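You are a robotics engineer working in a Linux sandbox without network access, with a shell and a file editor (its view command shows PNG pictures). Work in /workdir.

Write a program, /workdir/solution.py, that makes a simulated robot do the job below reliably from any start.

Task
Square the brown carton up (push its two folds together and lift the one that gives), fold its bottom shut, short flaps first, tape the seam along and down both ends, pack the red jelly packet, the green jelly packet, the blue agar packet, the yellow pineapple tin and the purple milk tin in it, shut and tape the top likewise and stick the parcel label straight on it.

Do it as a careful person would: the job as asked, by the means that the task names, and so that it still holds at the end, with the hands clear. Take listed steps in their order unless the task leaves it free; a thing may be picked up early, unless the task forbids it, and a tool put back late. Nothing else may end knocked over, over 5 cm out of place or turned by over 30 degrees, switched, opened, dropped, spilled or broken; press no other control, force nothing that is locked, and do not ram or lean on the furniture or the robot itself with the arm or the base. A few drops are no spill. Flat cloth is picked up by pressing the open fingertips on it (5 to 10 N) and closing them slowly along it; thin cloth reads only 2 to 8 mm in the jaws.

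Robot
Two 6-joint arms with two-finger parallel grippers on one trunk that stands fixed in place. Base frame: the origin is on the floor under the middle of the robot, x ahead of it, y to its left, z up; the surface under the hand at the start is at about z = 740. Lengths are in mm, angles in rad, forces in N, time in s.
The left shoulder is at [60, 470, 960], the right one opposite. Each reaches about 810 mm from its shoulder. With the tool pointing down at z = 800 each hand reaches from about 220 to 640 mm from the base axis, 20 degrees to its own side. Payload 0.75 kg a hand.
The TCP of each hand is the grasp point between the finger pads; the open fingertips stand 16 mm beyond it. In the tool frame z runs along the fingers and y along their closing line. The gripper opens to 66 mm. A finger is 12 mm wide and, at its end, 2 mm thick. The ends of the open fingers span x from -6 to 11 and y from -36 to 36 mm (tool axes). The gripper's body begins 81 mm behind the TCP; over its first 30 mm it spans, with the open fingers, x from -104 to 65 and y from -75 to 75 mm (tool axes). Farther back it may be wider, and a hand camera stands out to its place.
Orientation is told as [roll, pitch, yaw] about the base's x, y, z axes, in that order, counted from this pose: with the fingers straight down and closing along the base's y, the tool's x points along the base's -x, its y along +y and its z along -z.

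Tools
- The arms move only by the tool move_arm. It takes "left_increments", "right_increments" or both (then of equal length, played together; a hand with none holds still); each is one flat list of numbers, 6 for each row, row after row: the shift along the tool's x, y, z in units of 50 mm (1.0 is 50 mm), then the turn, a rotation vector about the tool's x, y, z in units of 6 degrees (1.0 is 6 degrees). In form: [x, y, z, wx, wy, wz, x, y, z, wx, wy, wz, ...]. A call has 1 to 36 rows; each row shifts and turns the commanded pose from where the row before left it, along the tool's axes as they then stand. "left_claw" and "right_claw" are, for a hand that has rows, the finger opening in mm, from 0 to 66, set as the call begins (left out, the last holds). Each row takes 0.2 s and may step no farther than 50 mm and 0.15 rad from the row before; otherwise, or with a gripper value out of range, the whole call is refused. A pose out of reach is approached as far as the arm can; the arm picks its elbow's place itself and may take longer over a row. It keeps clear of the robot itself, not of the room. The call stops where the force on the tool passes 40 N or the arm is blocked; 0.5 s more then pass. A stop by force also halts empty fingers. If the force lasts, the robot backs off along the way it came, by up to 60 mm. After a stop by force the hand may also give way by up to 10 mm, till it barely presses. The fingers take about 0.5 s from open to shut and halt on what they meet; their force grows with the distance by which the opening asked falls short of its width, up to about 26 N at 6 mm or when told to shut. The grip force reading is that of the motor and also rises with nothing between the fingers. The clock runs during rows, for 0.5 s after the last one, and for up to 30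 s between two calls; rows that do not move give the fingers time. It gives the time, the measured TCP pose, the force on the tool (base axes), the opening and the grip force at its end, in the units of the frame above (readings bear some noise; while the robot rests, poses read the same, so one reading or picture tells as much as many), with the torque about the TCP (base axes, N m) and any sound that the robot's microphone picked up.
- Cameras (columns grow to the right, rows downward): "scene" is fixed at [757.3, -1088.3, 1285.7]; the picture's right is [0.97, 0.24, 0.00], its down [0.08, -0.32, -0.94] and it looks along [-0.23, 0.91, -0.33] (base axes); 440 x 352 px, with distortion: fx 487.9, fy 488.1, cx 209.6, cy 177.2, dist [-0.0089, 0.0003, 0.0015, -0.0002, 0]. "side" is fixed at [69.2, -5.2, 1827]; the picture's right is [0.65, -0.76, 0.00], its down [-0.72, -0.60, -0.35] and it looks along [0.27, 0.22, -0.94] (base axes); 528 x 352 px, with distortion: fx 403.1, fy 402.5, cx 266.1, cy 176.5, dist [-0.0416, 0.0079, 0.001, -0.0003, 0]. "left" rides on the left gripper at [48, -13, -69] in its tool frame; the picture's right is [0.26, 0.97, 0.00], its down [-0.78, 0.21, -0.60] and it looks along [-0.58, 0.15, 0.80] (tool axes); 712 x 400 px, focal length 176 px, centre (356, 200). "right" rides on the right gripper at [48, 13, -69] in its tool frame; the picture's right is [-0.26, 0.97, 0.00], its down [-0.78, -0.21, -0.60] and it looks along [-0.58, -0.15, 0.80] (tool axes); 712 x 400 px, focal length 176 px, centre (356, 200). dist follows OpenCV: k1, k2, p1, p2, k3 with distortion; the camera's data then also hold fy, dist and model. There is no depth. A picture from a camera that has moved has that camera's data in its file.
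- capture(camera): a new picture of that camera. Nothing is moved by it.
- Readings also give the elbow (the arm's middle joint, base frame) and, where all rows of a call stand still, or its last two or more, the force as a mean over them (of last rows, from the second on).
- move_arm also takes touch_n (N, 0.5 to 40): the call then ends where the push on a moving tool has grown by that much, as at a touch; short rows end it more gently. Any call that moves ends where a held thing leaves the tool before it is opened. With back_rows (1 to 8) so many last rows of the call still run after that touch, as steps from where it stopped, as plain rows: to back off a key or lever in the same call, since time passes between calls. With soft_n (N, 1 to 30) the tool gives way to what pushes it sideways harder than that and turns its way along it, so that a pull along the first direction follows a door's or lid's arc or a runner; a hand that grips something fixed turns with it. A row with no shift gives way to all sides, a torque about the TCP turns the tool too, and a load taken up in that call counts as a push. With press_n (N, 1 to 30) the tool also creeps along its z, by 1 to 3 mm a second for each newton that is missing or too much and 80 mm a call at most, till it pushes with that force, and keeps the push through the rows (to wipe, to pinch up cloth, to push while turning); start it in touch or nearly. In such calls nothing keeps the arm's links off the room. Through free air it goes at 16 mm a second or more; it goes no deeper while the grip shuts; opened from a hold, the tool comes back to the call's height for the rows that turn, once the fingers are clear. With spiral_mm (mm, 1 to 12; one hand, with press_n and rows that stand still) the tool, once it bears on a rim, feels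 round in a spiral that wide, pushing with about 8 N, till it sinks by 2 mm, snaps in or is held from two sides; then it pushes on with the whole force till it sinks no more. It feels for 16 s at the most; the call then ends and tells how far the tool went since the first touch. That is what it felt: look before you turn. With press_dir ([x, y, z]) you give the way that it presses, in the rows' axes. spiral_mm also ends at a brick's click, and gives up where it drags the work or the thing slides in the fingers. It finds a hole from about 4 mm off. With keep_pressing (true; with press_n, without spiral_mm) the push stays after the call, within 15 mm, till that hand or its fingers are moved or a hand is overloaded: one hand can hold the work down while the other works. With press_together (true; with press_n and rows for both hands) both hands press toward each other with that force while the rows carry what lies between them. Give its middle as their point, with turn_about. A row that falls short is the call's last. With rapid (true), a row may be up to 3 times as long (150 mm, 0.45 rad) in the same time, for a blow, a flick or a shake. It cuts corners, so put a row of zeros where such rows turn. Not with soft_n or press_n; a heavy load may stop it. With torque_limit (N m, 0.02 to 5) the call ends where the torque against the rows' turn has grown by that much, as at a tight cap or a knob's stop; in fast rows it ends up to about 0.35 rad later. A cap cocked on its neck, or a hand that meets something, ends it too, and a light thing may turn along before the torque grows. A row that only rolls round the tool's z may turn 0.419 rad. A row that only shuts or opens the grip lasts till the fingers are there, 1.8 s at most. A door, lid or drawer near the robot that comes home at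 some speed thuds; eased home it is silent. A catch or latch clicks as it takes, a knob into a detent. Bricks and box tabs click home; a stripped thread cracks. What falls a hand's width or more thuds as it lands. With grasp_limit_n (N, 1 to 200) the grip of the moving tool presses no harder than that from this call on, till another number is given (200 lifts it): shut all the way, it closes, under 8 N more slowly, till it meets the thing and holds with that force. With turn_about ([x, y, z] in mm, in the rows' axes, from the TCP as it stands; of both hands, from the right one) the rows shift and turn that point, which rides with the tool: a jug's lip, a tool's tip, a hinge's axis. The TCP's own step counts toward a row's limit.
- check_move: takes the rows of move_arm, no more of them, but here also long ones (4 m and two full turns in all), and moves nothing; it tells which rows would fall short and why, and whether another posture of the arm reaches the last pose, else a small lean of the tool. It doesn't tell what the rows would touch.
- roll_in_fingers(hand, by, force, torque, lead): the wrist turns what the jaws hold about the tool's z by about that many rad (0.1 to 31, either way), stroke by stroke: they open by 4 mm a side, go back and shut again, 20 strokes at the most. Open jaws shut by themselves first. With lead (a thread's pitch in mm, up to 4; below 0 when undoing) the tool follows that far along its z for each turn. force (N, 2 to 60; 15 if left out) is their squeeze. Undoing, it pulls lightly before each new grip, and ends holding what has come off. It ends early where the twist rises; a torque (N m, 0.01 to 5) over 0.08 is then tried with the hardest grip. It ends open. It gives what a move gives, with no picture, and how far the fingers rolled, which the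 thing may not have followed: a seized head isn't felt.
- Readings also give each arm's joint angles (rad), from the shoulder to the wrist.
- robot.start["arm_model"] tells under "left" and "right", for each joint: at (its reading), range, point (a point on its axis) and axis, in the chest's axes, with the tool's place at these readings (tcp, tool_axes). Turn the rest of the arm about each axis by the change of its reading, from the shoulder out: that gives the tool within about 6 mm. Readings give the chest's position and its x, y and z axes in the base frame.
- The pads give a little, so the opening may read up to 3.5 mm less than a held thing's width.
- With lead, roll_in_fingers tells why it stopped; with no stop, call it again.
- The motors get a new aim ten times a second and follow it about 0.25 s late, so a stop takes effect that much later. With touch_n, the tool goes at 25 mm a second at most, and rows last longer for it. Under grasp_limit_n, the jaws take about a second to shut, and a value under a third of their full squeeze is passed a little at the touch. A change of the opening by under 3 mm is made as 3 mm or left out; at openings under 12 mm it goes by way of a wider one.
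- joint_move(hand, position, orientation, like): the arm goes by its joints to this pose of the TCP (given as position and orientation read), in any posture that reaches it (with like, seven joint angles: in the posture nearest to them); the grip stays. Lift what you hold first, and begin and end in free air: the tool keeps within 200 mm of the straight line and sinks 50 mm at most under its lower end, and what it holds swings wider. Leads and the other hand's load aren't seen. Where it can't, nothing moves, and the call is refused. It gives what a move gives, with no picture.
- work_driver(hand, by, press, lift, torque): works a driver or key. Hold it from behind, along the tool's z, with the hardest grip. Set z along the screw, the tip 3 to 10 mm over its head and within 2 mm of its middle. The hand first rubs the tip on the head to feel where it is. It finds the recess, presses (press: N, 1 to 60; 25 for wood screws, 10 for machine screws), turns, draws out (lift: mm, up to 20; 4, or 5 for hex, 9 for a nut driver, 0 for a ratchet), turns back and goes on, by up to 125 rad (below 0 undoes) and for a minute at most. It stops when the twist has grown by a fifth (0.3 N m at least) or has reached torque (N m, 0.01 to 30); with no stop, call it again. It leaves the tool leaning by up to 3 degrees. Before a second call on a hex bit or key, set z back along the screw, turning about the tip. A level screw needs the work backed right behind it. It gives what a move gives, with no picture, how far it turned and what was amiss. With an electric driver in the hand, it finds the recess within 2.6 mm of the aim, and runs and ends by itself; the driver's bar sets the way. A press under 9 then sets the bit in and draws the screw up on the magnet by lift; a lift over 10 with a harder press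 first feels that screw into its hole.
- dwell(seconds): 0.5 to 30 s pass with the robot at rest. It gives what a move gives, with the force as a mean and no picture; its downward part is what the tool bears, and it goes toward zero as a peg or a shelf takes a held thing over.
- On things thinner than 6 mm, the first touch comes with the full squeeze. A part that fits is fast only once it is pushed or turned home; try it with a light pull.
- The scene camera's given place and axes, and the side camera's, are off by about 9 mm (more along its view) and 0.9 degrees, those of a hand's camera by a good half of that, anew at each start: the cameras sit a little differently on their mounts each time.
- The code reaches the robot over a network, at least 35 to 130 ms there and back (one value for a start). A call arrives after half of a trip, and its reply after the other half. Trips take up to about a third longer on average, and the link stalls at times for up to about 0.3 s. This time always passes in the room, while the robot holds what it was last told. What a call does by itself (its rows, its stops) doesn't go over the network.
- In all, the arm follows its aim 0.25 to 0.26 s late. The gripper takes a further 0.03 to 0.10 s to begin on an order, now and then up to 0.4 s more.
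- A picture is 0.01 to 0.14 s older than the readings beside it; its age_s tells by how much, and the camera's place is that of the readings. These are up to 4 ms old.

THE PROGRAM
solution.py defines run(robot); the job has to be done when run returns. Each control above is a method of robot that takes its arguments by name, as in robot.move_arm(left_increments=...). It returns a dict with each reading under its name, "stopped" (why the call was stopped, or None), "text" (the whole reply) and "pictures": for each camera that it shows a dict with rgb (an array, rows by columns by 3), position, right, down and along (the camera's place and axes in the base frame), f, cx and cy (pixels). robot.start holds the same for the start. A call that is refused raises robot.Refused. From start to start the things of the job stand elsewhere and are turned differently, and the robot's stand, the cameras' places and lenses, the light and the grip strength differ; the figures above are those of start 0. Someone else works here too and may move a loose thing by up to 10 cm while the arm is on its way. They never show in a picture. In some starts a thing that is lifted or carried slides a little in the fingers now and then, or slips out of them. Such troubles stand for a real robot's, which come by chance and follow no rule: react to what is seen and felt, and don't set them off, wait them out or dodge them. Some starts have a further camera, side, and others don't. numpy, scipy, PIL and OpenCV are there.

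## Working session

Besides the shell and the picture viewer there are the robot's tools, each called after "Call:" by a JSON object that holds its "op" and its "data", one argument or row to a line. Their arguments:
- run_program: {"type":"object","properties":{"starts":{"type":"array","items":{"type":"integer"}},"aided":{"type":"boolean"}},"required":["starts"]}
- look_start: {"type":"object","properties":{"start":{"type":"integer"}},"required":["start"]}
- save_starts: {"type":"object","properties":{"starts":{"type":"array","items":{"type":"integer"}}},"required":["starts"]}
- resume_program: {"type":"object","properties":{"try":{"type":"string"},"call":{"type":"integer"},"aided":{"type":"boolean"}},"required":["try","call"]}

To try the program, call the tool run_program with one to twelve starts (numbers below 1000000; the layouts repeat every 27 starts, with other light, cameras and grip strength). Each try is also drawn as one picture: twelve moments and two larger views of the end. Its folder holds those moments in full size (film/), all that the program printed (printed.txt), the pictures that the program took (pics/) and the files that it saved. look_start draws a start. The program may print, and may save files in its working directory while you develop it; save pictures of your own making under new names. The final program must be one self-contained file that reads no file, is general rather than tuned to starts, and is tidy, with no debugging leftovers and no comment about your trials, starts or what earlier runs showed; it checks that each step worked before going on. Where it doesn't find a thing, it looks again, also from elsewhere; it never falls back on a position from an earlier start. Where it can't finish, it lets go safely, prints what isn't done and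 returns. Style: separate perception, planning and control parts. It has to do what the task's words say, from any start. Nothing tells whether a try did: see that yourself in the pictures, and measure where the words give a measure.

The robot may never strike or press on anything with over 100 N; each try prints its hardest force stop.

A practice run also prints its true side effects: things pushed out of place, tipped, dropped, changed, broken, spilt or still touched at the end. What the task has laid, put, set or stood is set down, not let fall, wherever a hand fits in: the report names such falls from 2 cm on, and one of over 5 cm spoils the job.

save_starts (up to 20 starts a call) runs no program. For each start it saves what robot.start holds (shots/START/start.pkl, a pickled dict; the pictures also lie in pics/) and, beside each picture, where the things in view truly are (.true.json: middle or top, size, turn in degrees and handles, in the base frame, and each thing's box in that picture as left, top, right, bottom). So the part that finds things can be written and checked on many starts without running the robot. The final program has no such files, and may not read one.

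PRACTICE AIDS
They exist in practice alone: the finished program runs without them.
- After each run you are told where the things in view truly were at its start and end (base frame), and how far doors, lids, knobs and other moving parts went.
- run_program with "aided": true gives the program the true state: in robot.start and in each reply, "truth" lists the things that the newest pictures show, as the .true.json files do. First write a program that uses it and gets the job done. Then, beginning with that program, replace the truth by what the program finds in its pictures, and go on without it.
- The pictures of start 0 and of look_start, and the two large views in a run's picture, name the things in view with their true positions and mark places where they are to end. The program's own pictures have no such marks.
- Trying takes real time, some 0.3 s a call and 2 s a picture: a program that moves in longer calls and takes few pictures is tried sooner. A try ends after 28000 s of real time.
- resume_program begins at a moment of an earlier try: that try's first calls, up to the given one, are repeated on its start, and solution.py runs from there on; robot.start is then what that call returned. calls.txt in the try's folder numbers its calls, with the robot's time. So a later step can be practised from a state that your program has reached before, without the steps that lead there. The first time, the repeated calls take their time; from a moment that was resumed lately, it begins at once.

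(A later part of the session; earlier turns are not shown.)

```bash
cd /workdir; mkdir -p tools view; cat > tools/mont.py <<'EOF'
import sys, numpy as np, cv2
def mont(files, cols, scale=1.0, out='view/m.png', labels=None):
    ims=[cv2.imread(f) if isinstance(f,str) else f for f in files]
    ims=[cv2.resize(i,None,fx=scale,fy=scale,interpolation=cv2.INTER_CUBIC if scale>1 else cv2.INTER_AREA) for i in ims]
    h=max(i.shape[0] for i in ims); w=max(i.shape[1] for i in ims)
    rows=(len(ims)+cols-1)//cols
    M=np.zeros((rows*h,cols*w,3),np.uint8)
    for k,i in enumerate(ims):
        r,c=divmod(k,cols); M[r*h:r*h+i.shape[0],c*w:c*w+i.shape[1]]=i
        lab=labels[k] if labels else (files[k].split('/')[-1] if isinstance(files[k],str) else str(k))
        cv2.putText(M,lab,(c*w+3,r*h+12),cv2.FONT_HERSHEY_SIMPLEX,0.42,(0,255,255),1)
    cv2.imwrite(out,M)
if __name__=='__main__':
    mont(sys.argv[4:],int(sys.argv[2]),float(sys.argv[3]),sys.argv[1])
EOF
python3 -c "
import sys; sys.path.insert(0,'tools')
from mont import mont
mont([f'shots/{i}/pics/000_side.png' for i in range(12)],3,1.0,'view/a.png',[str(i) for i in range(12)])
mont([f'shots/{i}/pics/000_scene.png' for i in range(12)],4,1.0,'view/b.png',[str(i) for i in range(12)])
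"
python3 - <<'EOF'
import json,glob,pickle
for s in range(27):
    T={}
    for f in glob.glob(f'/workdir/shots/{s}/pics/*.true.json'):
        for t in json.load(open(f))['things']: T[t['name']]=t
    st=pickle.load(open(f'/workdir/shots/{s}/start.pkl','rb'))
    print('---',s, list(st['pictures']), st['left_position'], st['right_position'], st['chest position'])
    for n,t in sorted(T.items()):
        if 'flap' in n or 'wall' in n: continue
        print('   ',n,t.get('centre',t.get('top')),t.get('size'),t.get('yaw'),t.get('foot_top_z'),t.get('handles',''))
EOF
```

```text
--- 0 ['scene', 'right', 'left', 'side'] [322.1, 455.4, 1047.9] [352.5, 5.2, 973.4] [-0.1, 0.0, 960.0]
    blue agar packet [442.0, 517.0, 752.0] [70.0, 42.0, 24.0] -71.0 [740.0, 764.0] 
    brown carton inside [425.0, 193.0, 818.0] [198.0, 138.0] -98.0 None 
    green jelly packet [415.0, 393.0, 755.0] [75.0, 50.0, 30.0] -104.0 [740.0, 770.0] 
    parcel label [558.0, 443.0, 815.0] [76.0, 114.0, 0.0] -109.0 [814.0, 816.0] 
    purple milk tin [399.0, -297.0, 757.0] [48.0, 48.0, 34.0] -102.0 [740.0, 774.0] 
    red jelly packet [320.0, 434.0, 755.0] [75.0, 50.0, 30.0] -92.0 [740.0, 770.0] 
    red tape gun [460.0, -165.0, 769.0] [307.0, 125.0, 58.0] 10.0 [740.0, 798.0] [[371.0, -198.0, 769.0]]
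    yellow pineapple tin [337.0, 554.0, 758.0] [52.0, 52.0, 36.0] -89.0 [740.0, 776.0] 
--- 1 ['scene', 'right', 'left', 'side'] [364.5, 315.6, 1007.6] [350.3, -33.2, 978.0] [0.1, -0.0, 960.1]
    blue agar packet [400.0, 415.0, 752.0] [70.0, 42.0, 24.0] -94.0 [740.0, 764.0] 
    brown carton [428.0, 71.0, 742.0] [210.0, 91.0, 4.0] -84.0 [740.0, 743.0] 
    brown carton inside [388.0, 67.0, 818.0] [198.0, 138.0] -84.0 None 
    green jelly packet [415.0, 306.0, 755.0] [75.0, 50.0, 30.0] -100.0 [740.0, 770.0] 
    parcel label [529.0, 343.0, 815.0] [76.0, 114.0, 0.0] -97.0 [814.0, 816.0] 
    purple milk tin [373.0, -392.0, 757.0] [48.0, 48.0, 34.0] -99.0 [740.0, 774.0] 
    red jelly packet [325.0, 339.0, 755.0] [75.0, 50.0, 30.0] -96.0 [740.0, 770.0] 
    yellow pineapple tin [330.0, 453.0, 758.0] [52.0, 52.0, 36.0] -93.0 [740.0, 776.0] 
--- 2 ['scene', 'right', 'left', 'side'] [345.2, 326.9, 982.1] [404.0, -578.7, 963.7] [0.1, -0.0, 960.0]
    blue agar packet [434.0, 491.0, 752.0] [70.0, 42.0, 24.0] -98.0 [740.0, 764.0] 
    brown carton [465.0, 117.0, 742.0] [210.0, 91.0, 4.0] -72.0 [740.0, 743.0] 
    brown carton inside [427.0, 105.0, 818.0] [198.0, 138.0] -72.0 None 
    green jelly packet [404.0, 353.0, 755.0] [75.0, 50.0, 30.0] -93.0 [740.0, 770.0] 
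    label feeder [540.0, 409.0, 777.0] [120.0, 118.0, 75.0] -91.0 [740.0, 815.0] 
    parcel label [514.0, 410.0, 815.0] [76.0, 114.0, 0.0] -91.0 [814.0, 816.0] 
    purple milk tin [364.0, -342.0, 757.0] [48.0, 48.0, 34.0] -66.0 [740.0, 774.0] 
    red jelly packet [325.0, 335.0, 755.0] [75.0, 50.0, 30.0] -70.0 [740.0, 770.0] 
    red tape gun [460.0, -215.0, 769.0] [307.0, 125.0, 58.0] 10.0 [740.0, 798.0] [[371.0, -248.0, 769.0]]
    yellow pineapple tin [319.0, 475.0, 758.0] [52.0, 52.0, 36.0] -102.0 [740.0, 776.0] 
--- 3 ['scene', 'right', 'left', 'side'] [271.0, 412.5, 989.3] [409.1, -558.5, 941.3] [-0.0, 0.0, 960.0]
    blue agar packet [478.0, 533.0, 752.0] [70.0, 42.0, 24.0] -89.0 [740.0, 764.0] 
    brown carton [478.0, 160.0, 742.0] [210.0, 91.0, 4.0] -92.0 [740.0, 743.0] 
    brown carton inside [438.0, 162.0, 818.0] [198.0, 138.0] -92.0 None 
    green jelly packet [450.0, 412.0, 755.0] [75.0, 50.0, 30.0] -94.0 [740.0, 770.0] 
    parcel label [641.0, 482.0, 815.0] [76.0, 114.0, 0.0] -107.0 [814.0, 816.0] 
    purple milk tin [443.0, -298.0, 757.0] [48.0, 48.0, 34.0] -117.0 [740.0, 774.0] 
    red jelly packet [360.0, 413.0, 755.0] [75.0, 50.0, 30.0] -109.0 [740.0, 770.0] 
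    yellow pineapple tin [376.0, 523.0, 758.0] [52.0, 52.0, 36.0] -59.0 [740.0, 776.0] 
--- 4 ['scene', 'right', 'left', 'side'] [358.8, 214.2, 1058.0] [334.0, -112.1, 1038.8] [-0.2, -0.1, 960.1]
    blue agar packet [428.0, 332.0, 752.0] [70.0, 42.0, 24.0] -68.0 [740.0, 764.0] 
    brown carton [482.0, -19.0, 742.0] [210.0, 91.0, 4.0] -80.0 [740.0, 743.0] 
    brown carton inside [443.0, -26.0, 818.0] [198.0, 138.0] -80.0 None 
    green jelly packet [397.0, 225.0, 755.0] [75.0, 50.0, 30.0] -103.0 [740.0, 770.0] 
    label feeder [602.0, 286.0, 777.0] [120.0, 118.0, 75.0] -110.0 [740.0, 815.0] 
    parcel label [577.0, 294.0, 815.0] [76.0, 114.0, 0.0] -110.0 [814.0, 816.0] 
    purple milk tin [370.0, -501.0, 757.0] [48.0, 48.0, 34.0] -76.0 [740.0, 774.0] 
    red jelly packet [306.0, 181.0, 755.0] [75.0, 50.0, 30.0] -79.0 [740.0, 770.0] 
    yellow pineapple tin [312.0, 337.0, 758.0] [52.0, 52.0, 36.0] -91.0 [740.0, 776.0] 
--- 5 ['scene', 'right', 'left', 'side'] [349.0, 229.6, 1058.8] [351.4, -29.9, 1007.3] [-0.0, -0.0, 960.0]
    blue agar packet [434.0, 377.0, 752.0] [70.0, 42.0, 24.0] -83.0 [740.0, 764.0] 
    brown carton inside [447.0, 3.0, 818.0] [198.0, 138.0] -91.0 None 
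    green jelly packet [411.0, 265.0, 755.0] [75.0, 50.0, 30.0] -89.0 [740.0, 770.0] 
    parcel label [560.0, 298.0, 815.0] [76.0, 114.0, 0.0] -104.0 [814.0, 816.0] 
    purple milk tin [351.0, -435.0, 757.0] [48.0, 48.0, 34.0] -80.0 [740.0, 774.0] 
    red jelly packet [342.0, 278.0, 755.0] [75.0, 50.0, 30.0] -88.0 [740.0, 770.0] 
    yellow pineapple tin [330.0, 401.0, 758.0] [52.0, 52.0, 36.0] -116.0 [740.0, 776.0] 
--- 6 ['scene', 'right', 'left', 'side'] [410.2, 357.8, 1073.2] [287.5, -21.5, 1014.4] [-0.0, 0.0, 960.0]
    blue agar packet [434.0, 402.0, 752.0] [70.0, 42.0, 24.0] -75.0 [740.0, 764.0] 
    brown carton [436.0, 23.0, 742.0] [210.0, 91.0, 4.0] -77.0 [740.0, 743.0] 
    brown carton inside [397.0, 14.0, 818.0] [198.0, 138.0] -77.0 None 
    green jelly packet [415.0, 260.0, 755.0] [75.0, 50.0, 30.0] -90.0 [740.0, 770.0] 
    label feeder [579.0, 314.0, 777.0] [120.0, 118.0, 75.0] -66.0 [740.0, 815.0] 
    parcel label [555.0, 304.0, 815.0] [76.0, 114.0, 0.0] -66.0 [814.0, 816.0] 
    purple milk tin [379.0, -428.0, 757.0] [48.0, 48.0, 34.0] -95.0 [740.0, 774.0] 
    red jelly packet [348.0, 277.0, 755.0] [75.0, 50.0, 30.0] -92.0 [740.0, 770.0] 
    yellow pineapple tin [314.0, 392.0, 758.0] [52.0, 52.0, 36.0] -85.0 [740.0, 776.0] 
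--- 7 ['scene', 'right', 'left', 'side'] [336.2, 248.9, 1081.0] [344.0, -75.0, 979.8] [0.2, -0.0, 959.9]
    blue agar packet [407.0, 323.0, 752.0] [70.0, 42.0, 24.0] -88.0 [740.0, 764.0] 
    brown carton [440.0, -13.0, 742.0] [210.0, 91.0, 4.0] -96.0 [740.0, 743.0] 
    brown carton inside [401.0, -9.0, 818.0] [198.0, 138.0] -96.0 None 
    green jelly packet [414.0, 221.0, 755.0] [75.0, 50.0, 30.0] -92.0 [740.0, 770.0] 
    parcel label [583.0, 287.0, 815.0] [76.0, 114.0, 0.0] -105.0 [814.0, 816.0] 
    purple milk tin [369.0, -496.0, 757.0] [48.0, 48.0, 34.0] -90.0 [740.0, 774.0] 
    red jelly packet [299.0, 198.0, 755.0] [75.0, 50.0, 30.0] -99.0 [740.0, 770.0] 
    yellow pineapple tin [320.0, 332.0, 758.0] [52.0, 52.0, 36.0] -97.0 [740.0, 776.0] 
--- 8 ['scene', 'right', 'left', 'side'] [360.7, 260.6, 986.1] [352.0, -25.0, 1022.9] [-0.1, -0.0, 959.8]
    blue agar packet [386.0, 404.0, 752.0] [70.0, 42.0, 24.0] -104.0 [740.0, 764.0] 
    brown carton [447.0, 39.0, 742.0] [210.0, 91.0, 4.0] -85.0 [740.0, 743.0] 
    brown carton inside [408.0, 35.0, 818.0] [198.0, 138.0] -85.0 None 
    green jelly packet [412.0, 267.0, 755.0] [75.0, 50.0, 30.0] -89.0 [740.0, 770.0] 
    label feeder [553.0, 269.0, 777.0] [120.0, 118.0, 75.0] -71.0 [740.0, 815.0] 
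    parcel label [529.0, 260.0, 815.0] [76.0, 114.0, 0.0] -71.0 [814.0, 816.0] 
    purple milk tin [383.0, -430.0, 757.0] [48.0, 48.0, 34.0] -99.0 [740.0, 774.0] 
    red jelly packet [329.0, 239.0, 755.0] [75.0, 50.0, 30.0] -96.0 [740.0, 770.0] 
    yellow pineapple tin [304.0, 352.0, 758.0] [52.0, 52.0, 36.0] -98.0 [740.0, 776.0] 
--- 9 ['scene', 'right', 'left', 'side'] [340.9, 242.0, 1079.8] [345.2, -71.0, 996.7] [0.2, -0.0, 959.9]
    blue agar packet [436.0, 370.0, 752.0] [70.0, 42.0, 24.0] -93.0 [740.0, 764.0] 
    brown carton inside [404.0, 41.0, 818.0] [198.0, 138.0] -95.0 None 
    green jelly packet [411.0, 271.0, 755.0] [75.0, 50.0, 30.0] -94.0 [740.0, 770.0] 
    parcel label [526.0, 297.0, 815.0] [76.0, 114.0, 0.0] -101.0 [814.0, 816.0] 
    purple milk tin [376.0, -450.0, 757.0] [48.0, 48.0, 34.0] -90.0 [740.0, 774.0] 
    red jelly packet [331.0, 286.0, 755.0] [75.0, 50.0, 30.0] -94.0 [740.0, 770.0] 
    red tape gun [460.0, -315.0, 769.0] [307.0, 125.0, 58.0] 10.0 [740.0, 798.0] [[371.0, -348.0, 769.0]]
    yellow pineapple tin [321.0, 373.0, 758.0] [52.0, 52.0, 36.0] -80.0 [740.0, 776.0] 
--- 10 ['scene', 'right', 'left', 'side'] [405.0, 259.4, 983.8] [283.3, -55.1, 1044.7] [0.1, -0.1, 959.8]
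    blue agar packet [470.0, 316.0, 752.0] [70.0, 42.0, 24.0] -99.0 [740.0, 764.0] 
    brown carton [519.0, -29.0, 742.0] [210.0, 91.0, 4.0] -87.0 [740.0, 743.0] 
    brown carton inside [479.0, -31.0, 818.0] [198.0, 138.0] -87.0 None 
    green jelly packet [462.0, 190.0, 755.0] [75.0, 50.0, 30.0] -93.0 [740.0, 770.0] 
    label feeder [598.0, 275.0, 777.0] [120.0, 118.0, 75.0] -112.0 [740.0, 815.0] 
    parcel label [574.0, 285.0, 815.0] [76.0, 114.0, 0.0] -112.0 [814.0, 816.0] 
    purple milk tin [429.0, -482.0, 757.0] [48.0, 48.0, 34.0] -90.0 [740.0, 774.0] 
    red jelly packet [349.0, 211.0, 755.0] [75.0, 50.0, 30.0] -87.0 [740.0, 770.0] 
    yellow pineapple tin [366.0, 337.0, 758.0] [52.0, 52.0, 36.0] -106.0 [740.0, 776.0] 
--- 11 ['scene', 'right', 'left', 'side'] [374.6, 426.4, 982.5] [287.9, 6.4, 987.5] [0.1, -0.0, 960.1]
    blue agar packet [422.0, 554.0, 752.0] [70.0, 42.0, 24.0] -107.0 [740.0, 764.0] 
    brown carton [468.0, 183.0, 742.0] [210.0, 91.0, 4.0] -89.0 [740.0, 743.0] 
    brown carton inside [428.0, 182.0, 818.0] [198.0, 138.0] -89.0 None 
    green jelly packet [410.0, 397.0, 755.0] [75.0, 50.0, 30.0] -83.0 [740.0, 770.0] 
    label feeder [554.0, 467.0, 777.0] [120.0, 118.0, 75.0] -103.0 [740.0, 815.0] 
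    parcel label [529.0, 473.0, 815.0] [76.0, 114.0, 0.0] -103.0 [814.0, 816.0] 
    purple milk tin [383.0, -297.0, 757.0] [48.0, 48.0, 34.0] -110.0 [740.0, 774.0] 
    red jelly packet [332.0, 435.0, 755.0] [75.0, 50.0, 30.0] -93.0 [740.0, 770.0] 
    red tape gun [460.0, -165.0, 769.0] [307.0, 125.0, 58.0] 10.0 [740.0, 798.0] [[371.0, -198.0, 769.0]]
    yellow pineapple tin [318.0, 554.0, 758.0] [52.0, 52.0, 36.0] -92.0 [740.0, 776.0] 
--- 12 ['scene', 'right', 'left', 'side'] [370.0, 316.2, 1073.2] [350.4, -35.8, 971.5] [0.2, -0.0, 960.1]
    blue agar packet [460.0, 370.0, 752.0] [70.0, 42.0, 24.0] -89.0 [740.0, 764.0] 
    brown carton [483.0, 33.0, 742.0] [210.0, 91.0, 4.0] -91.0 [740.0, 743.0] 
    brown carton inside [443.0, 34.0, 818.0] [198.0, 138.0] -91.0 None 
    green jelly packet [465.0, 260.0, 755.0] [75.0, 50.0, 30.0] -90.0 [740.0, 770.0] 
    parcel label [596.0, 315.0, 815.0] [76.0, 114.0, 0.0] -115.0 [814.0, 816.0] 
    purple milk tin [435.0, -427.0, 757.0] [48.0, 48.0, 34.0] -86.0 [740.0, 774.0] 
    red jelly packet [393.0, 280.0, 755.0] [75.0, 50.0, 30.0] -98.0 [740.0, 770.0] 
    yellow pineapple tin [370.0, 399.0, 758.0] [52.0, 52.0, 36.0] -107.0 [740.0, 776.0] 
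--- 13 ['scene', 'right', 'left', 'side'] [301.1, 467.7, 1067.3] [287.6, 9.1, 948.4] [0.1, -0.1, 959.9]
    blue agar packet [437.0, 513.0, 752.0] [70.0, 42.0, 24.0] -77.0 [740.0, 764.0] 
    brown carton [436.0, 137.0, 742.0] [210.0, 91.0, 4.0] -117.0 [740.0, 743.0] 
    brown carton inside [401.0, 155.0, 818.0] [198.0, 138.0] -117.0 None 
    green jelly packet [414.0, 395.0, 755.0] [75.0, 50.0, 30.0] -94.0 [740.0, 770.0] 
    parcel label [538.0, 421.0, 815.0] [76.0, 114.0, 0.0] -88.0 [814.0, 816.0] 
    purple milk tin [359.0, -288.0, 757.0] [48.0, 48.0, 34.0] -69.0 [740.0, 774.0] 
    red jelly packet [330.0, 400.0, 755.0] [75.0, 50.0, 30.0] -103.0 [740.0, 770.0] 
    red tape gun [457.0, -167.0, 769.0] [307.0, 125.0, 58.0] 7.0 [740.0, 798.0] [[367.0, -196.0, 769.0]]
    yellow pineapple tin [344.0, 551.0, 758.0] [52.0, 52.0, 36.0] -109.0 [740.0, 776.0] 
--- 14 ['scene', 'right', 'left', 'side'] [376.2, 452.8, 984.3] [287.1, -16.7, 1016.9] [0.3, 0.0, 959.9]
    blue agar packet [464.0, 470.0, 752.0] [70.0, 42.0, 24.0] -95.0 [740.0, 764.0] 
    brown carton [503.0, 132.0, 742.0] [210.0, 91.0, 4.0] -97.0 [740.0, 743.0] 
    brown carton inside [464.0, 136.0, 818.0] [198.0, 138.0] -97.0 None 
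    green jelly packet [440.0, 334.0, 755.0] [75.0, 50.0, 30.0] -95.0 [740.0, 770.0] 
    label feeder [652.0, 395.0, 777.0] [120.0, 118.0, 75.0] -99.0 [740.0, 815.0] 
    parcel label [626.0, 399.0, 815.0] [76.0, 114.0, 0.0] -99.0 [814.0, 816.0] 
    purple milk tin [453.0, -332.0, 757.0] [48.0, 48.0, 34.0] -107.0 [740.0, 774.0] 
    red jelly packet [356.0, 375.0, 755.0] [75.0, 50.0, 30.0] -89.0 [740.0, 770.0] 
    yellow pineapple tin [394.0, 461.0, 758.0] [52.0, 52.0, 36.0] -103.0 [740.0, 776.0] 
--- 15 ['scene', 'right', 'left', 'side'] [335.4, 422.6, 1027.5] [287.0, 24.5, 947.9] [-0.0, -0.1, 960.0]
    blue agar packet [427.0, 555.0, 752.0] [70.0, 42.0, 24.0] -81.0 [740.0, 764.0] 
    brown carton [445.0, 183.0, 742.0] [210.0, 91.0, 4.0] -124.0 [740.0, 743.0] 
    brown carton inside [412.0, 205.0, 818.0] [198.0, 138.0] -124.0 None 
    green jelly packet [408.0, 388.0, 755.0] [75.0, 50.0, 30.0] -86.0 [740.0, 770.0] 
    parcel label [524.0, 481.0, 815.0] [76.0, 114.0, 0.0] -108.0 [814.0, 816.0] 
    purple milk tin [359.0, -303.0, 757.0] [48.0, 48.0, 34.0] -93.0 [740.0, 774.0] 
    red jelly packet [324.0, 436.0, 755.0] [75.0, 50.0, 30.0] -102.0 [740.0, 770.0] 
    yellow pineapple tin [338.0, 532.0, 758.0] [52.0, 52.0, 36.0] -67.0 [740.0, 776.0] 
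--- 16 ['scene', 'right', 'left', 'side'] [330.2, 256.1, 1069.1] [287.8, -14.6, 1005.8] [0.0, -0.0, 959.9]
    blue agar packet [422.0, 434.0, 752.0] [70.0, 42.0, 24.0] -120.0 [740.0, 764.0] 
    brown carton inside [418.0, 64.0, 818.0] [198.0, 138.0] -92.0 None 
    green jelly packet [406.0, 284.0, 755.0] [75.0, 50.0, 30.0] -99.0 [740.0, 770.0] 
    parcel label [538.0, 374.0, 815.0] [76.0, 114.0, 0.0] -75.0 [814.0, 816.0] 
    purple milk tin [347.0, -398.0, 757.0] [48.0, 48.0, 34.0] -109.0 [740.0, 774.0] 
    red jelly packet [325.0, 286.0, 755.0] [75.0, 50.0, 30.0] -85.0 [740.0, 770.0] 
    yellow pineapple tin [304.0, 443.0, 758.0] [52.0, 52.0, 36.0] -90.0 [740.0, 776.0] 
--- 17 ['scene', 'right', 'left', 'side'] [335.9, 396.6, 1078.5] [287.5, 13.9, 948.7] [-0.2, -0.0, 960.1]
    blue agar packet [416.0, 523.0, 752.0] [70.0, 42.0, 24.0] -105.0 [740.0, 764.0] 
    brown carton [448.0, 169.0, 742.0] [210.0, 91.0, 4.0] -100.0 [740.0, 743.0] 
    brown carton inside [409.0, 175.0, 818.0] [198.0, 138.0] -100.0 None 
    green jelly packet [392.0, 399.0, 755.0] [75.0, 50.0, 30.0] -89.0 [740.0, 770.0] 
    parcel label [531.0, 457.0, 815.0] [76.0, 114.0, 0.0] -76.0 [814.0, 816.0] 
    purple milk tin [347.0, -293.0, 757.0] [48.0, 48.0, 34.0] -88.0 [740.0, 774.0] 
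    red jelly packet [298.0, 417.0, 755.0] [75.0, 50.0, 30.0] -104.0 [740.0, 770.0] 
    red tape gun [460.0, -165.0, 769.0] [307.0, 125.0, 58.0] 10.0 [740.0, 798.0] [[371.0, -198.0, 769.0]]
    yellow pineapple tin [336.0, 528.0, 758.0] [52.0, 52.0, 36.0] -67.0 [740.0, 776.0] 
--- 18 ['scene', 'right', 'left', 'side'] [369.3, 393.2, 1050.6] [408.9, -558.9, 939.6] [-0.1, 0.1, 959.8]
    blue agar packet [477.0, 529.0, 752.0] [70.0, 42.0, 24.0] -67.0 [740.0, 764.0] 
    brown carton [497.0, 183.0, 742.0] [210.0, 91.0, 4.0] -111.0 [740.0, 743.0] 
    brown carton inside [460.0, 198.0, 818.0] [198.0, 138.0] -111.0 None 
    green jelly packet [448.0, 412.0, 755.0] [75.0, 50.0, 30.0] -86.0 [740.0, 770.0] 
    label feeder [603.0, 469.0, 777.0] [120.0, 118.0, 75.0] -76.0 [740.0, 815.0] 
    parcel label [577.0, 463.0, 815.0] [76.0, 114.0, 0.0] -76.0 [814.0, 816.0] 
    purple milk tin [423.0, -285.0, 757.0] [48.0, 48.0, 34.0] -108.0 [740.0, 774.0] 
    red jelly packet [362.0, 437.0, 755.0] [75.0, 50.0, 30.0] -110.0 [740.0, 770.0] 
    yellow pineapple tin [351.0, 531.0, 758.0] [52.0, 52.0, 36.0] -106.0 [740.0, 776.0] 
--- 19 ['scene', 'right', 'left', 'side'] [374.0, 315.6, 1078.6] [396.8, -597.7, 940.6] [0.0, -0.1, 959.9]
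    blue agar packet [392.0, 436.0, 752.0] [70.0, 42.0, 24.0] -84.0 [740.0, 764.0] 
    brown carton inside [412.0, 86.0, 818.0] [198.0, 138.0] -104.0 None 
    green jelly packet [413.0, 301.0, 755.0] [75.0, 50.0, 30.0] -93.0 [740.0, 770.0] 
    label feeder [539.0, 369.0, 777.0] [120.0, 118.0, 75.0] -79.0 [740.0, 815.0] 
    parcel label [514.0, 364.0, 815.0] [76.0, 114.0, 0.0] -79.0 [814.0, 816.0] 
    purple milk tin [395.0, -381.0, 757.0] [48.0, 48.0, 34.0] -87.0 [740.0, 774.0] 
    red jelly packet [333.0, 326.0, 755.0] [75.0, 50.0, 30.0] -85.0 [740.0, 770.0] 
    red tape gun [460.0, -265.0, 769.0] [307.0, 125.0, 58.0] 10.0 [740.0, 798.0] [[371.0, -298.0, 769.0]]
    yellow pineapple tin [299.0, 446.0, 758.0] [52.0, 52.0, 36.0] -85.0 [740.0, 776.0] 
--- 20 ['scene', 'right', 'left', 'side'] [320.9, 359.9, 998.8] [406.1, -570.4, 939.2] [0.0, 0.0, 960.1]
    blue agar packet [426.0, 471.0, 752.0] [70.0, 42.0, 24.0] -73.0 [740.0, 764.0] 
    brown carton [475.0, 131.0, 742.0] [210.0, 91.0, 4.0] -102.0 [740.0, 743.0] 
    brown carton inside [437.0, 140.0, 818.0] [198.0, 138.0] -102.0 None 
    green jelly packet [415.0, 360.0, 755.0] [75.0, 50.0, 30.0] -90.0 [740.0, 770.0] 
    label feeder [578.0, 418.0, 777.0] [120.0, 118.0, 75.0] -100.0 [740.0, 815.0] 
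    parcel label [553.0, 422.0, 815.0] [76.0, 114.0, 0.0] -100.0 [814.0, 816.0] 
    purple milk tin [403.0, -343.0, 757.0] [48.0, 48.0, 34.0] -108.0 [740.0, 774.0] 
    red jelly packet [341.0, 387.0, 755.0] [75.0, 50.0, 30.0] -102.0 [740.0, 770.0] 
    red tape gun [460.0, -215.0, 769.0] [307.0, 125.0, 58.0] 10.0 [740.0, 798.0] [[371.0, -248.0, 769.0]]
    yellow pineapple tin [315.0, 492.0, 758.0] [52.0, 52.0, 36.0] -105.0 [740.0, 776.0] 
--- 21 ['scene', 'right', 'left', 'side'] [449.1, 373.1, 1054.0] [286.0, -35.2, 1072.9] [0.0, -0.2, 960.1]
    blue agar packet [436.0, 435.0, 752.0] [70.0, 42.0, 24.0] -93.0 [740.0, 764.0] 
    brown carton [444.0, 29.0, 742.0] [210.0, 91.0, 4.0] -118.0 [740.0, 743.0] 
    brown carton inside [409.0, 47.0, 818.0] [198.0, 138.0] -118.0 None 
    green jelly packet [414.0, 330.0, 755.0] [75.0, 50.0, 30.0] -87.0 [740.0, 770.0] 
    label feeder [561.0, 383.0, 777.0] [120.0, 118.0, 75.0] -107.0 [740.0, 815.0] 
    parcel label [536.0, 391.0, 815.0] [76.0, 114.0, 0.0] -107.0 [814.0, 816.0] 
    purple milk tin [362.0, -395.0, 757.0] [48.0, 48.0, 34.0] -99.0 [740.0, 774.0] 
    red jelly packet [339.0, 282.0, 755.0] [75.0, 50.0, 30.0] -77.0 [740.0, 770.0] 
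    yellow pineapple tin [335.0, 407.0, 758.0] [52.0, 52.0, 36.0] -94.0 [740.0, 776.0] 
--- 22 ['scene', 'right', 'left', 'side'] [411.0, 227.9, 992.5] [334.7, -111.6, 1010.2] [-0.0, -0.2, 959.8]
    blue agar packet [424.0, 354.0, 752.0] [70.0, 42.0, 24.0] -99.0 [740.0, 764.0] 
    brown carton [471.0, -35.0, 742.0] [210.0, 91.0, 4.0] -89.0 [740.0, 743.0] 
    brown carton inside [431.0, -35.0, 818.0] [198.0, 138.0] -89.0 None 
    green jelly packet [403.0, 228.0, 755.0] [75.0, 50.0, 30.0] -87.0 [740.0, 770.0] 
    label feeder [594.0, 250.0, 777.0] [120.0, 118.0, 75.0] -77.0 [740.0, 815.0] 
    parcel label [568.0, 245.0, 815.0] [76.0, 114.0, 0.0] -77.0 [814.0, 816.0] 
    purple milk tin [398.0, -493.0, 757.0] [48.0, 48.0, 34.0] -91.0 [740.0, 774.0] 
    red jelly packet [324.0, 194.0, 755.0] [75.0, 50.0, 30.0] -108.0 [740.0, 770.0] 
    yellow pineapple tin [310.0, 335.0, 758.0] [52.0, 52.0, 36.0] -73.0 [740.0, 776.0] 
--- 23 ['scene', 'right', 'left', 'side'] [391.5, 384.4, 981.8] [351.6, -18.8, 972.3] [0.1, 0.1, 960.0]
    blue agar packet [438.0, 423.0, 752.0] [70.0, 42.0, 24.0] -76.0 [740.0, 764.0] 
    brown carton [428.0, 70.0, 742.0] [210.0, 91.0, 4.0] -86.0 [740.0, 743.0] 
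    brown carton inside [388.0, 67.0, 818.0] [198.0, 138.0] -86.0 None 
    green jelly packet [401.0, 318.0, 755.0] [75.0, 50.0, 30.0] -86.0 [740.0, 770.0] 
    label feeder [593.0, 345.0, 777.0] [120.0, 118.0, 75.0] -89.0 [740.0, 815.0] 
    parcel label [567.0, 344.0, 815.0] [76.0, 114.0, 0.0] -89.0 [814.0, 816.0] 
    purple milk tin [405.0, -395.0, 757.0] [48.0, 48.0, 34.0] -80.0 [740.0, 774.0] 
    red jelly packet [303.0, 331.0, 755.0] [75.0, 50.0, 30.0] -79.0 [740.0, 770.0] 
    yellow pineapple tin [339.0, 431.0, 758.0] [52.0, 52.0, 36.0] -76.0 [740.0, 776.0] 
--- 24 ['scene', 'right', 'left', 'side'] [368.9, 464.7, 1079.6] [288.4, -15.1, 1063.8] [0.3, 0.0, 959.9]
    blue agar packet [414.0, 461.0, 752.0] [70.0, 42.0, 24.0] -93.0 [740.0, 764.0] 
    brown carton [448.0, 79.0, 742.0] [210.0, 91.0, 4.0] -119.0 [740.0, 743.0] 
    brown carton inside [413.0, 98.0, 818.0] [198.0, 138.0] -119.0 None 
    green jelly packet [409.0, 339.0, 755.0] [75.0, 50.0, 30.0] -87.0 [740.0, 770.0] 
    label feeder [579.0, 377.0, 777.0] [120.0, 118.0, 75.0] -66.0 [740.0, 815.0] 
    parcel label [555.0, 366.0, 815.0] [76.0, 114.0, 0.0] -66.0 [814.0, 816.0] 
    purple milk tin [356.0, -336.0, 757.0] [48.0, 48.0, 34.0] -88.0 [740.0, 774.0] 
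    red jelly packet [298.0, 365.0, 755.0] [75.0, 50.0, 30.0] -86.0 [740.0, 770.0] 
    yellow pineapple tin [344.0, 492.0, 758.0] [52.0, 52.0, 36.0] -87.0 [740.0, 776.0] 
--- 25 ['scene', 'right', 'left', 'side'] [319.3, 152.0, 1039.4] [283.2, -54.3, 1030.6] [0.0, 0.1, 960.0]
    blue agar packet [388.0, 338.0, 752.0] [70.0, 42.0, 24.0] -81.0 [740.0, 764.0] 
    brown carton [473.0, -40.0, 742.0] [210.0, 91.0, 4.0] -86.0 [740.0, 743.0] 
    brown carton inside [434.0, -43.0, 818.0] [198.0, 138.0] -86.0 None 
    green jelly packet [408.0, 226.0, 755.0] [75.0, 50.0, 30.0] -99.0 [740.0, 770.0] 
    label feeder [584.0, 212.0, 777.0] [120.0, 118.0, 75.0] -97.0 [740.0, 815.0] 
    parcel label [558.0, 215.0, 815.0] [76.0, 114.0, 0.0] -97.0 [814.0, 816.0] 
    purple milk tin [371.0, -487.0, 757.0] [48.0, 48.0, 34.0] -74.0 [740.0, 774.0] 
    red jelly packet [308.0, 233.0, 755.0] [75.0, 50.0, 30.0] -90.0 [740.0, 770.0] 
    yellow pineapple tin [314.0, 324.0, 758.0] [52.0, 52.0, 36.0] -75.0 [740.0, 776.0] 
--- 26 ['scene', 'right', 'left', 'side'] [476.2, 346.6, 990.3] [287.8, -21.7, 1038.9] [-0.1, -0.0, 959.9]
    blue agar packet [408.0, 384.0, 752.0] [70.0, 42.0, 24.0] -123.0 [740.0, 764.0] 
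    brown carton [476.0, 39.0, 742.0] [210.0, 91.0, 4.0] -102.0 [740.0, 743.0] 
    brown carton inside [437.0, 47.0, 818.0] [198.0, 138.0] -102.0 None 
    green jelly packet [411.0, 234.0, 755.0] [75.0, 50.0, 30.0] -80.0 [740.0, 770.0] 
    label feeder [572.0, 264.0, 777.0] [120.0, 118.0, 75.0] -119.0 [740.0, 815.0] 
    parcel label [550.0, 277.0, 815.0] [76.0, 114.0, 0.0] -119.0 [814.0, 816.0] 
    purple milk tin [372.0, -446.0, 757.0] [48.0, 48.0, 34.0] -90.0 [740.0, 774.0] 
    red jelly packet [331.0, 269.0, 755.0] [75.0, 50.0, 30.0] -101.0 [740.0, 770.0] 
    yellow pineapple tin [322.0, 401.0, 758.0] [52.0, 52.0, 36.0] -90.0 [740.0, 776.0] 
```

View /workdir/view/a.png

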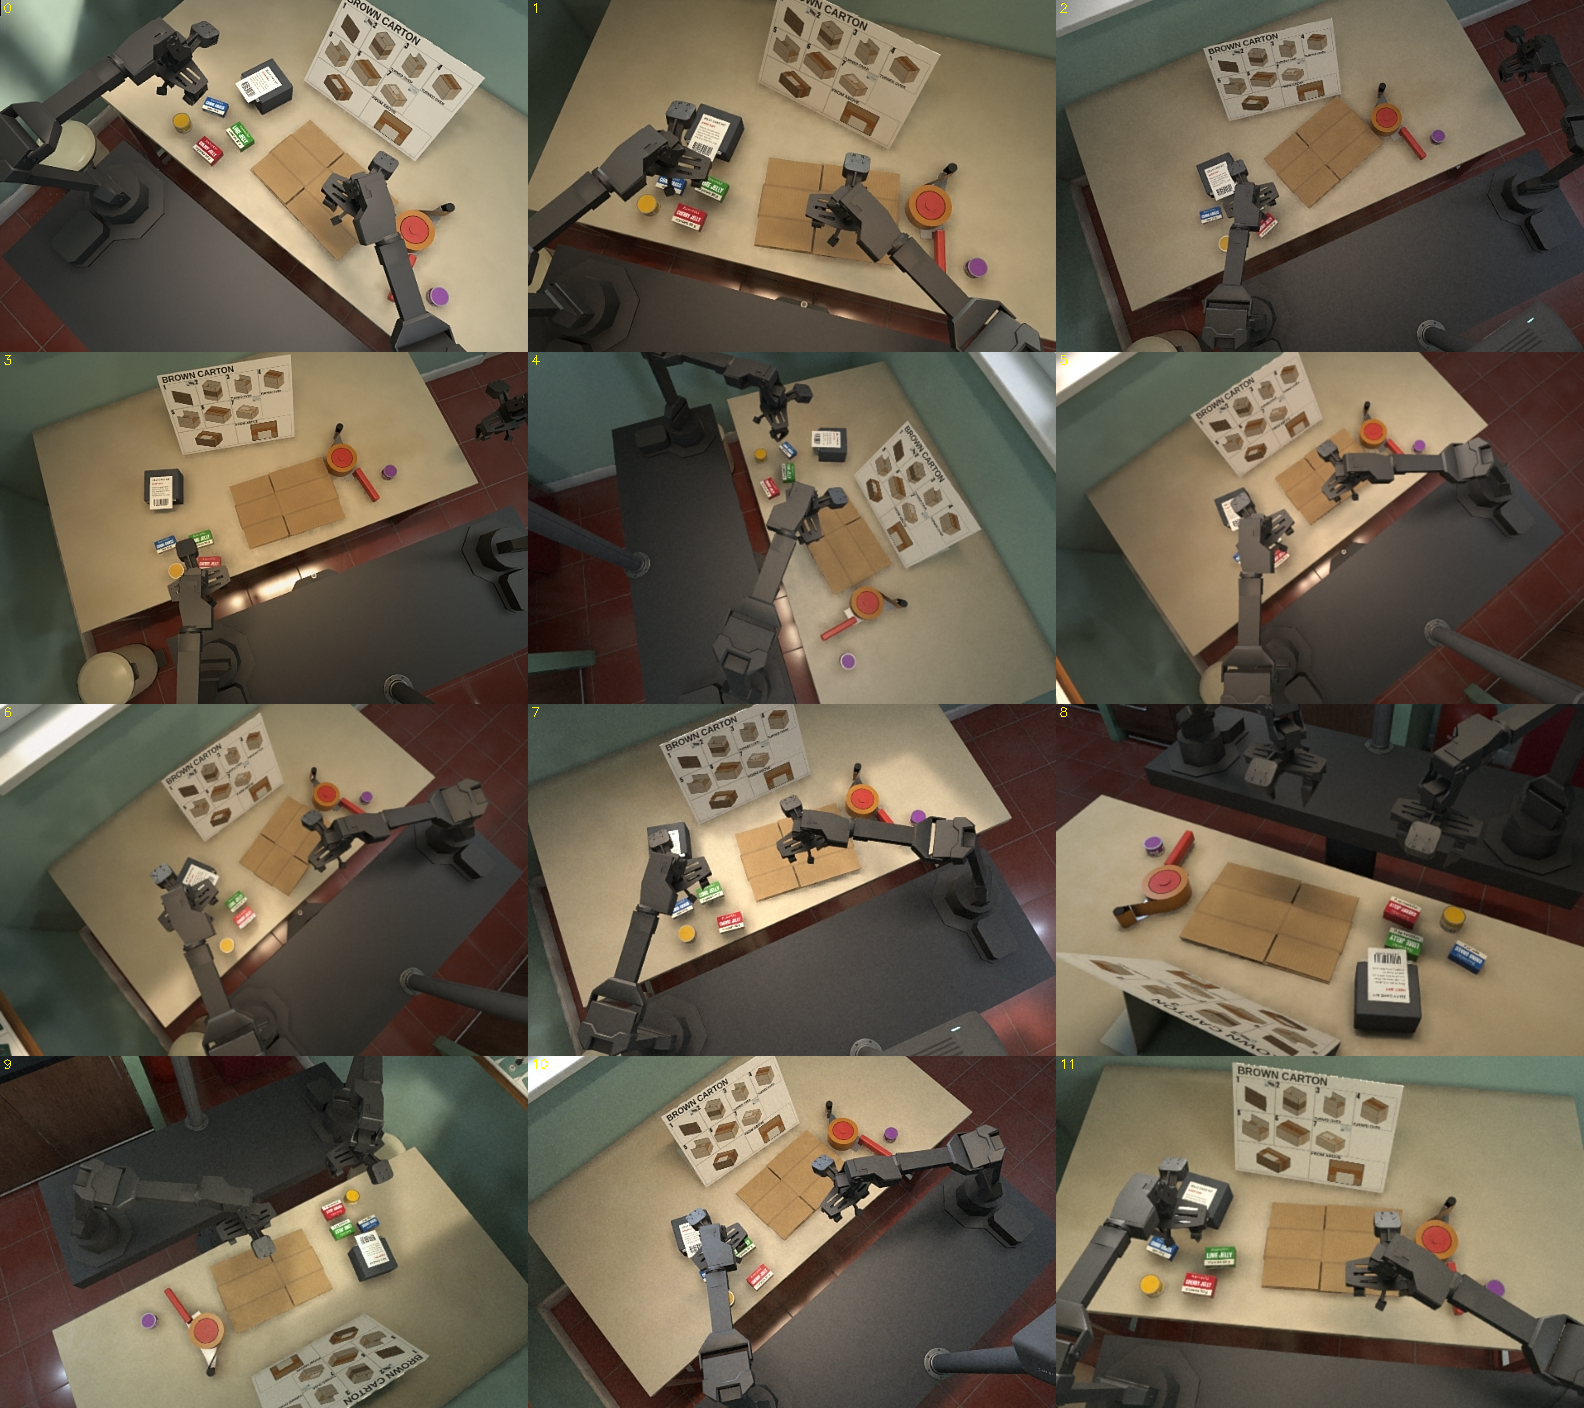

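View /workdir/view/b.png

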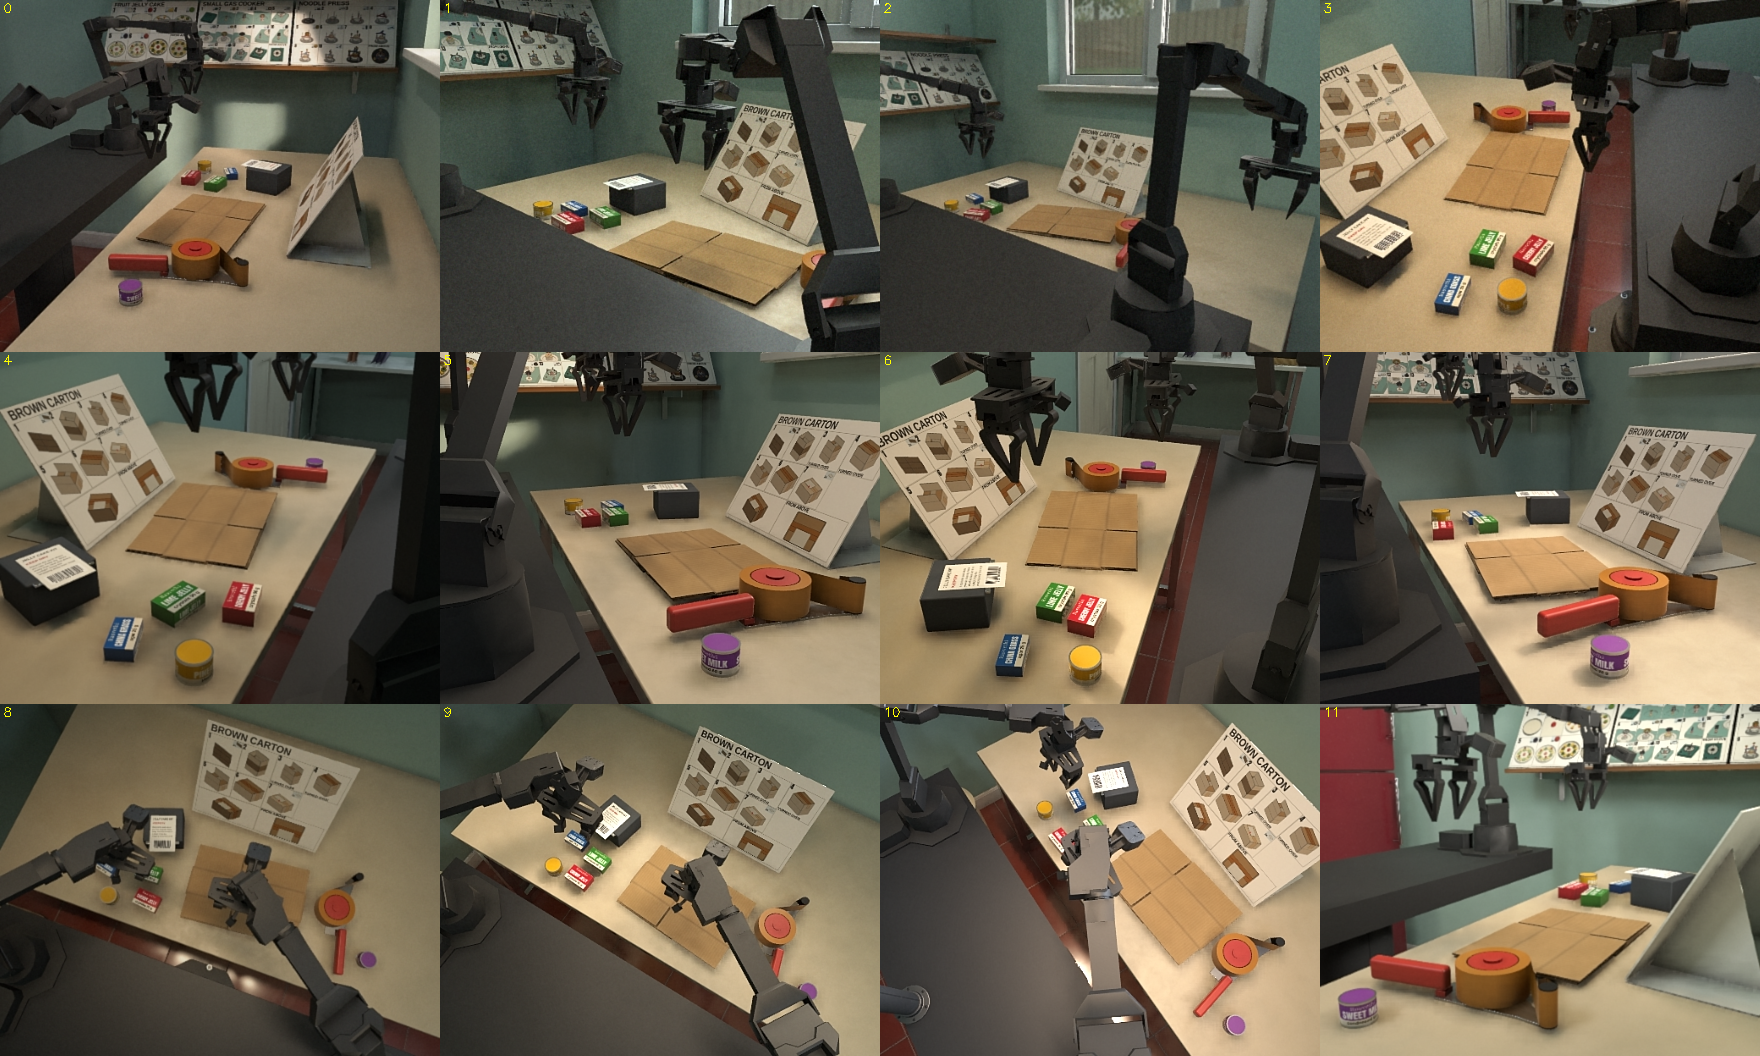

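```bash
cd /workdir; cat > solution.py <<'EOF'
import numpy as np, time
from scipy.spatial.transform import Rotation as Rot
R0=np.diag([-1.,1,-1])
def rpy(R): return Rot.from_matrix(R@R0.T).as_euler('xyz').tolist()
def run(robot):
    print([m for m in dir(robot) if not m.startswith('_')])
    print(robot.start['text'])
    for t in robot.start.get('truth',[]): print(t)
    def jm(h,p,o):
        try:
            r=robot.joint_move(hand=h,position=list(p),orientation=list(o))
            print(h,p,o,'->',r[h+'_position'],r[h+'_orientation'],r[h+'_joint angles'],r['stopped'],r['time'])
            return r
        except robot.Refused as e:
            print('refused',h,p,o,e)
    def cap(h):
        r=robot.capture(camera=h); return r
    jm('right',(450,-200,950),(0,0,0)); r=cap('right'); print(r['text']); print(r.keys())
    jm('left',(560,170,930),(0,-0.5,-0.3)); cap('left')
    jm('left',(620,150,900),(0,-0.5,-0.3)); cap('left')
    jm('left',(640,170,950),(0,-0.4,-0.3)); cap('left')
    jm('left',(620,50,880),(0,-0.3,-0.5)); cap('left')
    jm('left',(500,443,880),(0,0,0)); cap('left')
    jm('left',(470,443,830),(0,-0.8,0)); cap('left')
    jm('right',(450,-165,850),(0,0,0)); cap('right')
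    jm('right',(520,-165,830),(0,0.2,0)); cap('right')
    jm('right',(540,-240,800),(0,0,1.5)); cap('right')
    jm('right',(440,-240,820),(0,0,1.5)); cap('right')
    r=robot.move_arm(right_increments=[0,0,-1,0,0,0, 0,0,-1,0,0,0]); print(r['text']); print(r.keys(), r['pictures'].keys())
    r=robot.check_move(right_increments=[0,0,-1,0,0,0, 0,0,-20,0,0,0]); print(r['text']); print(r.keys())
EOF
```

```text
(no output)
```

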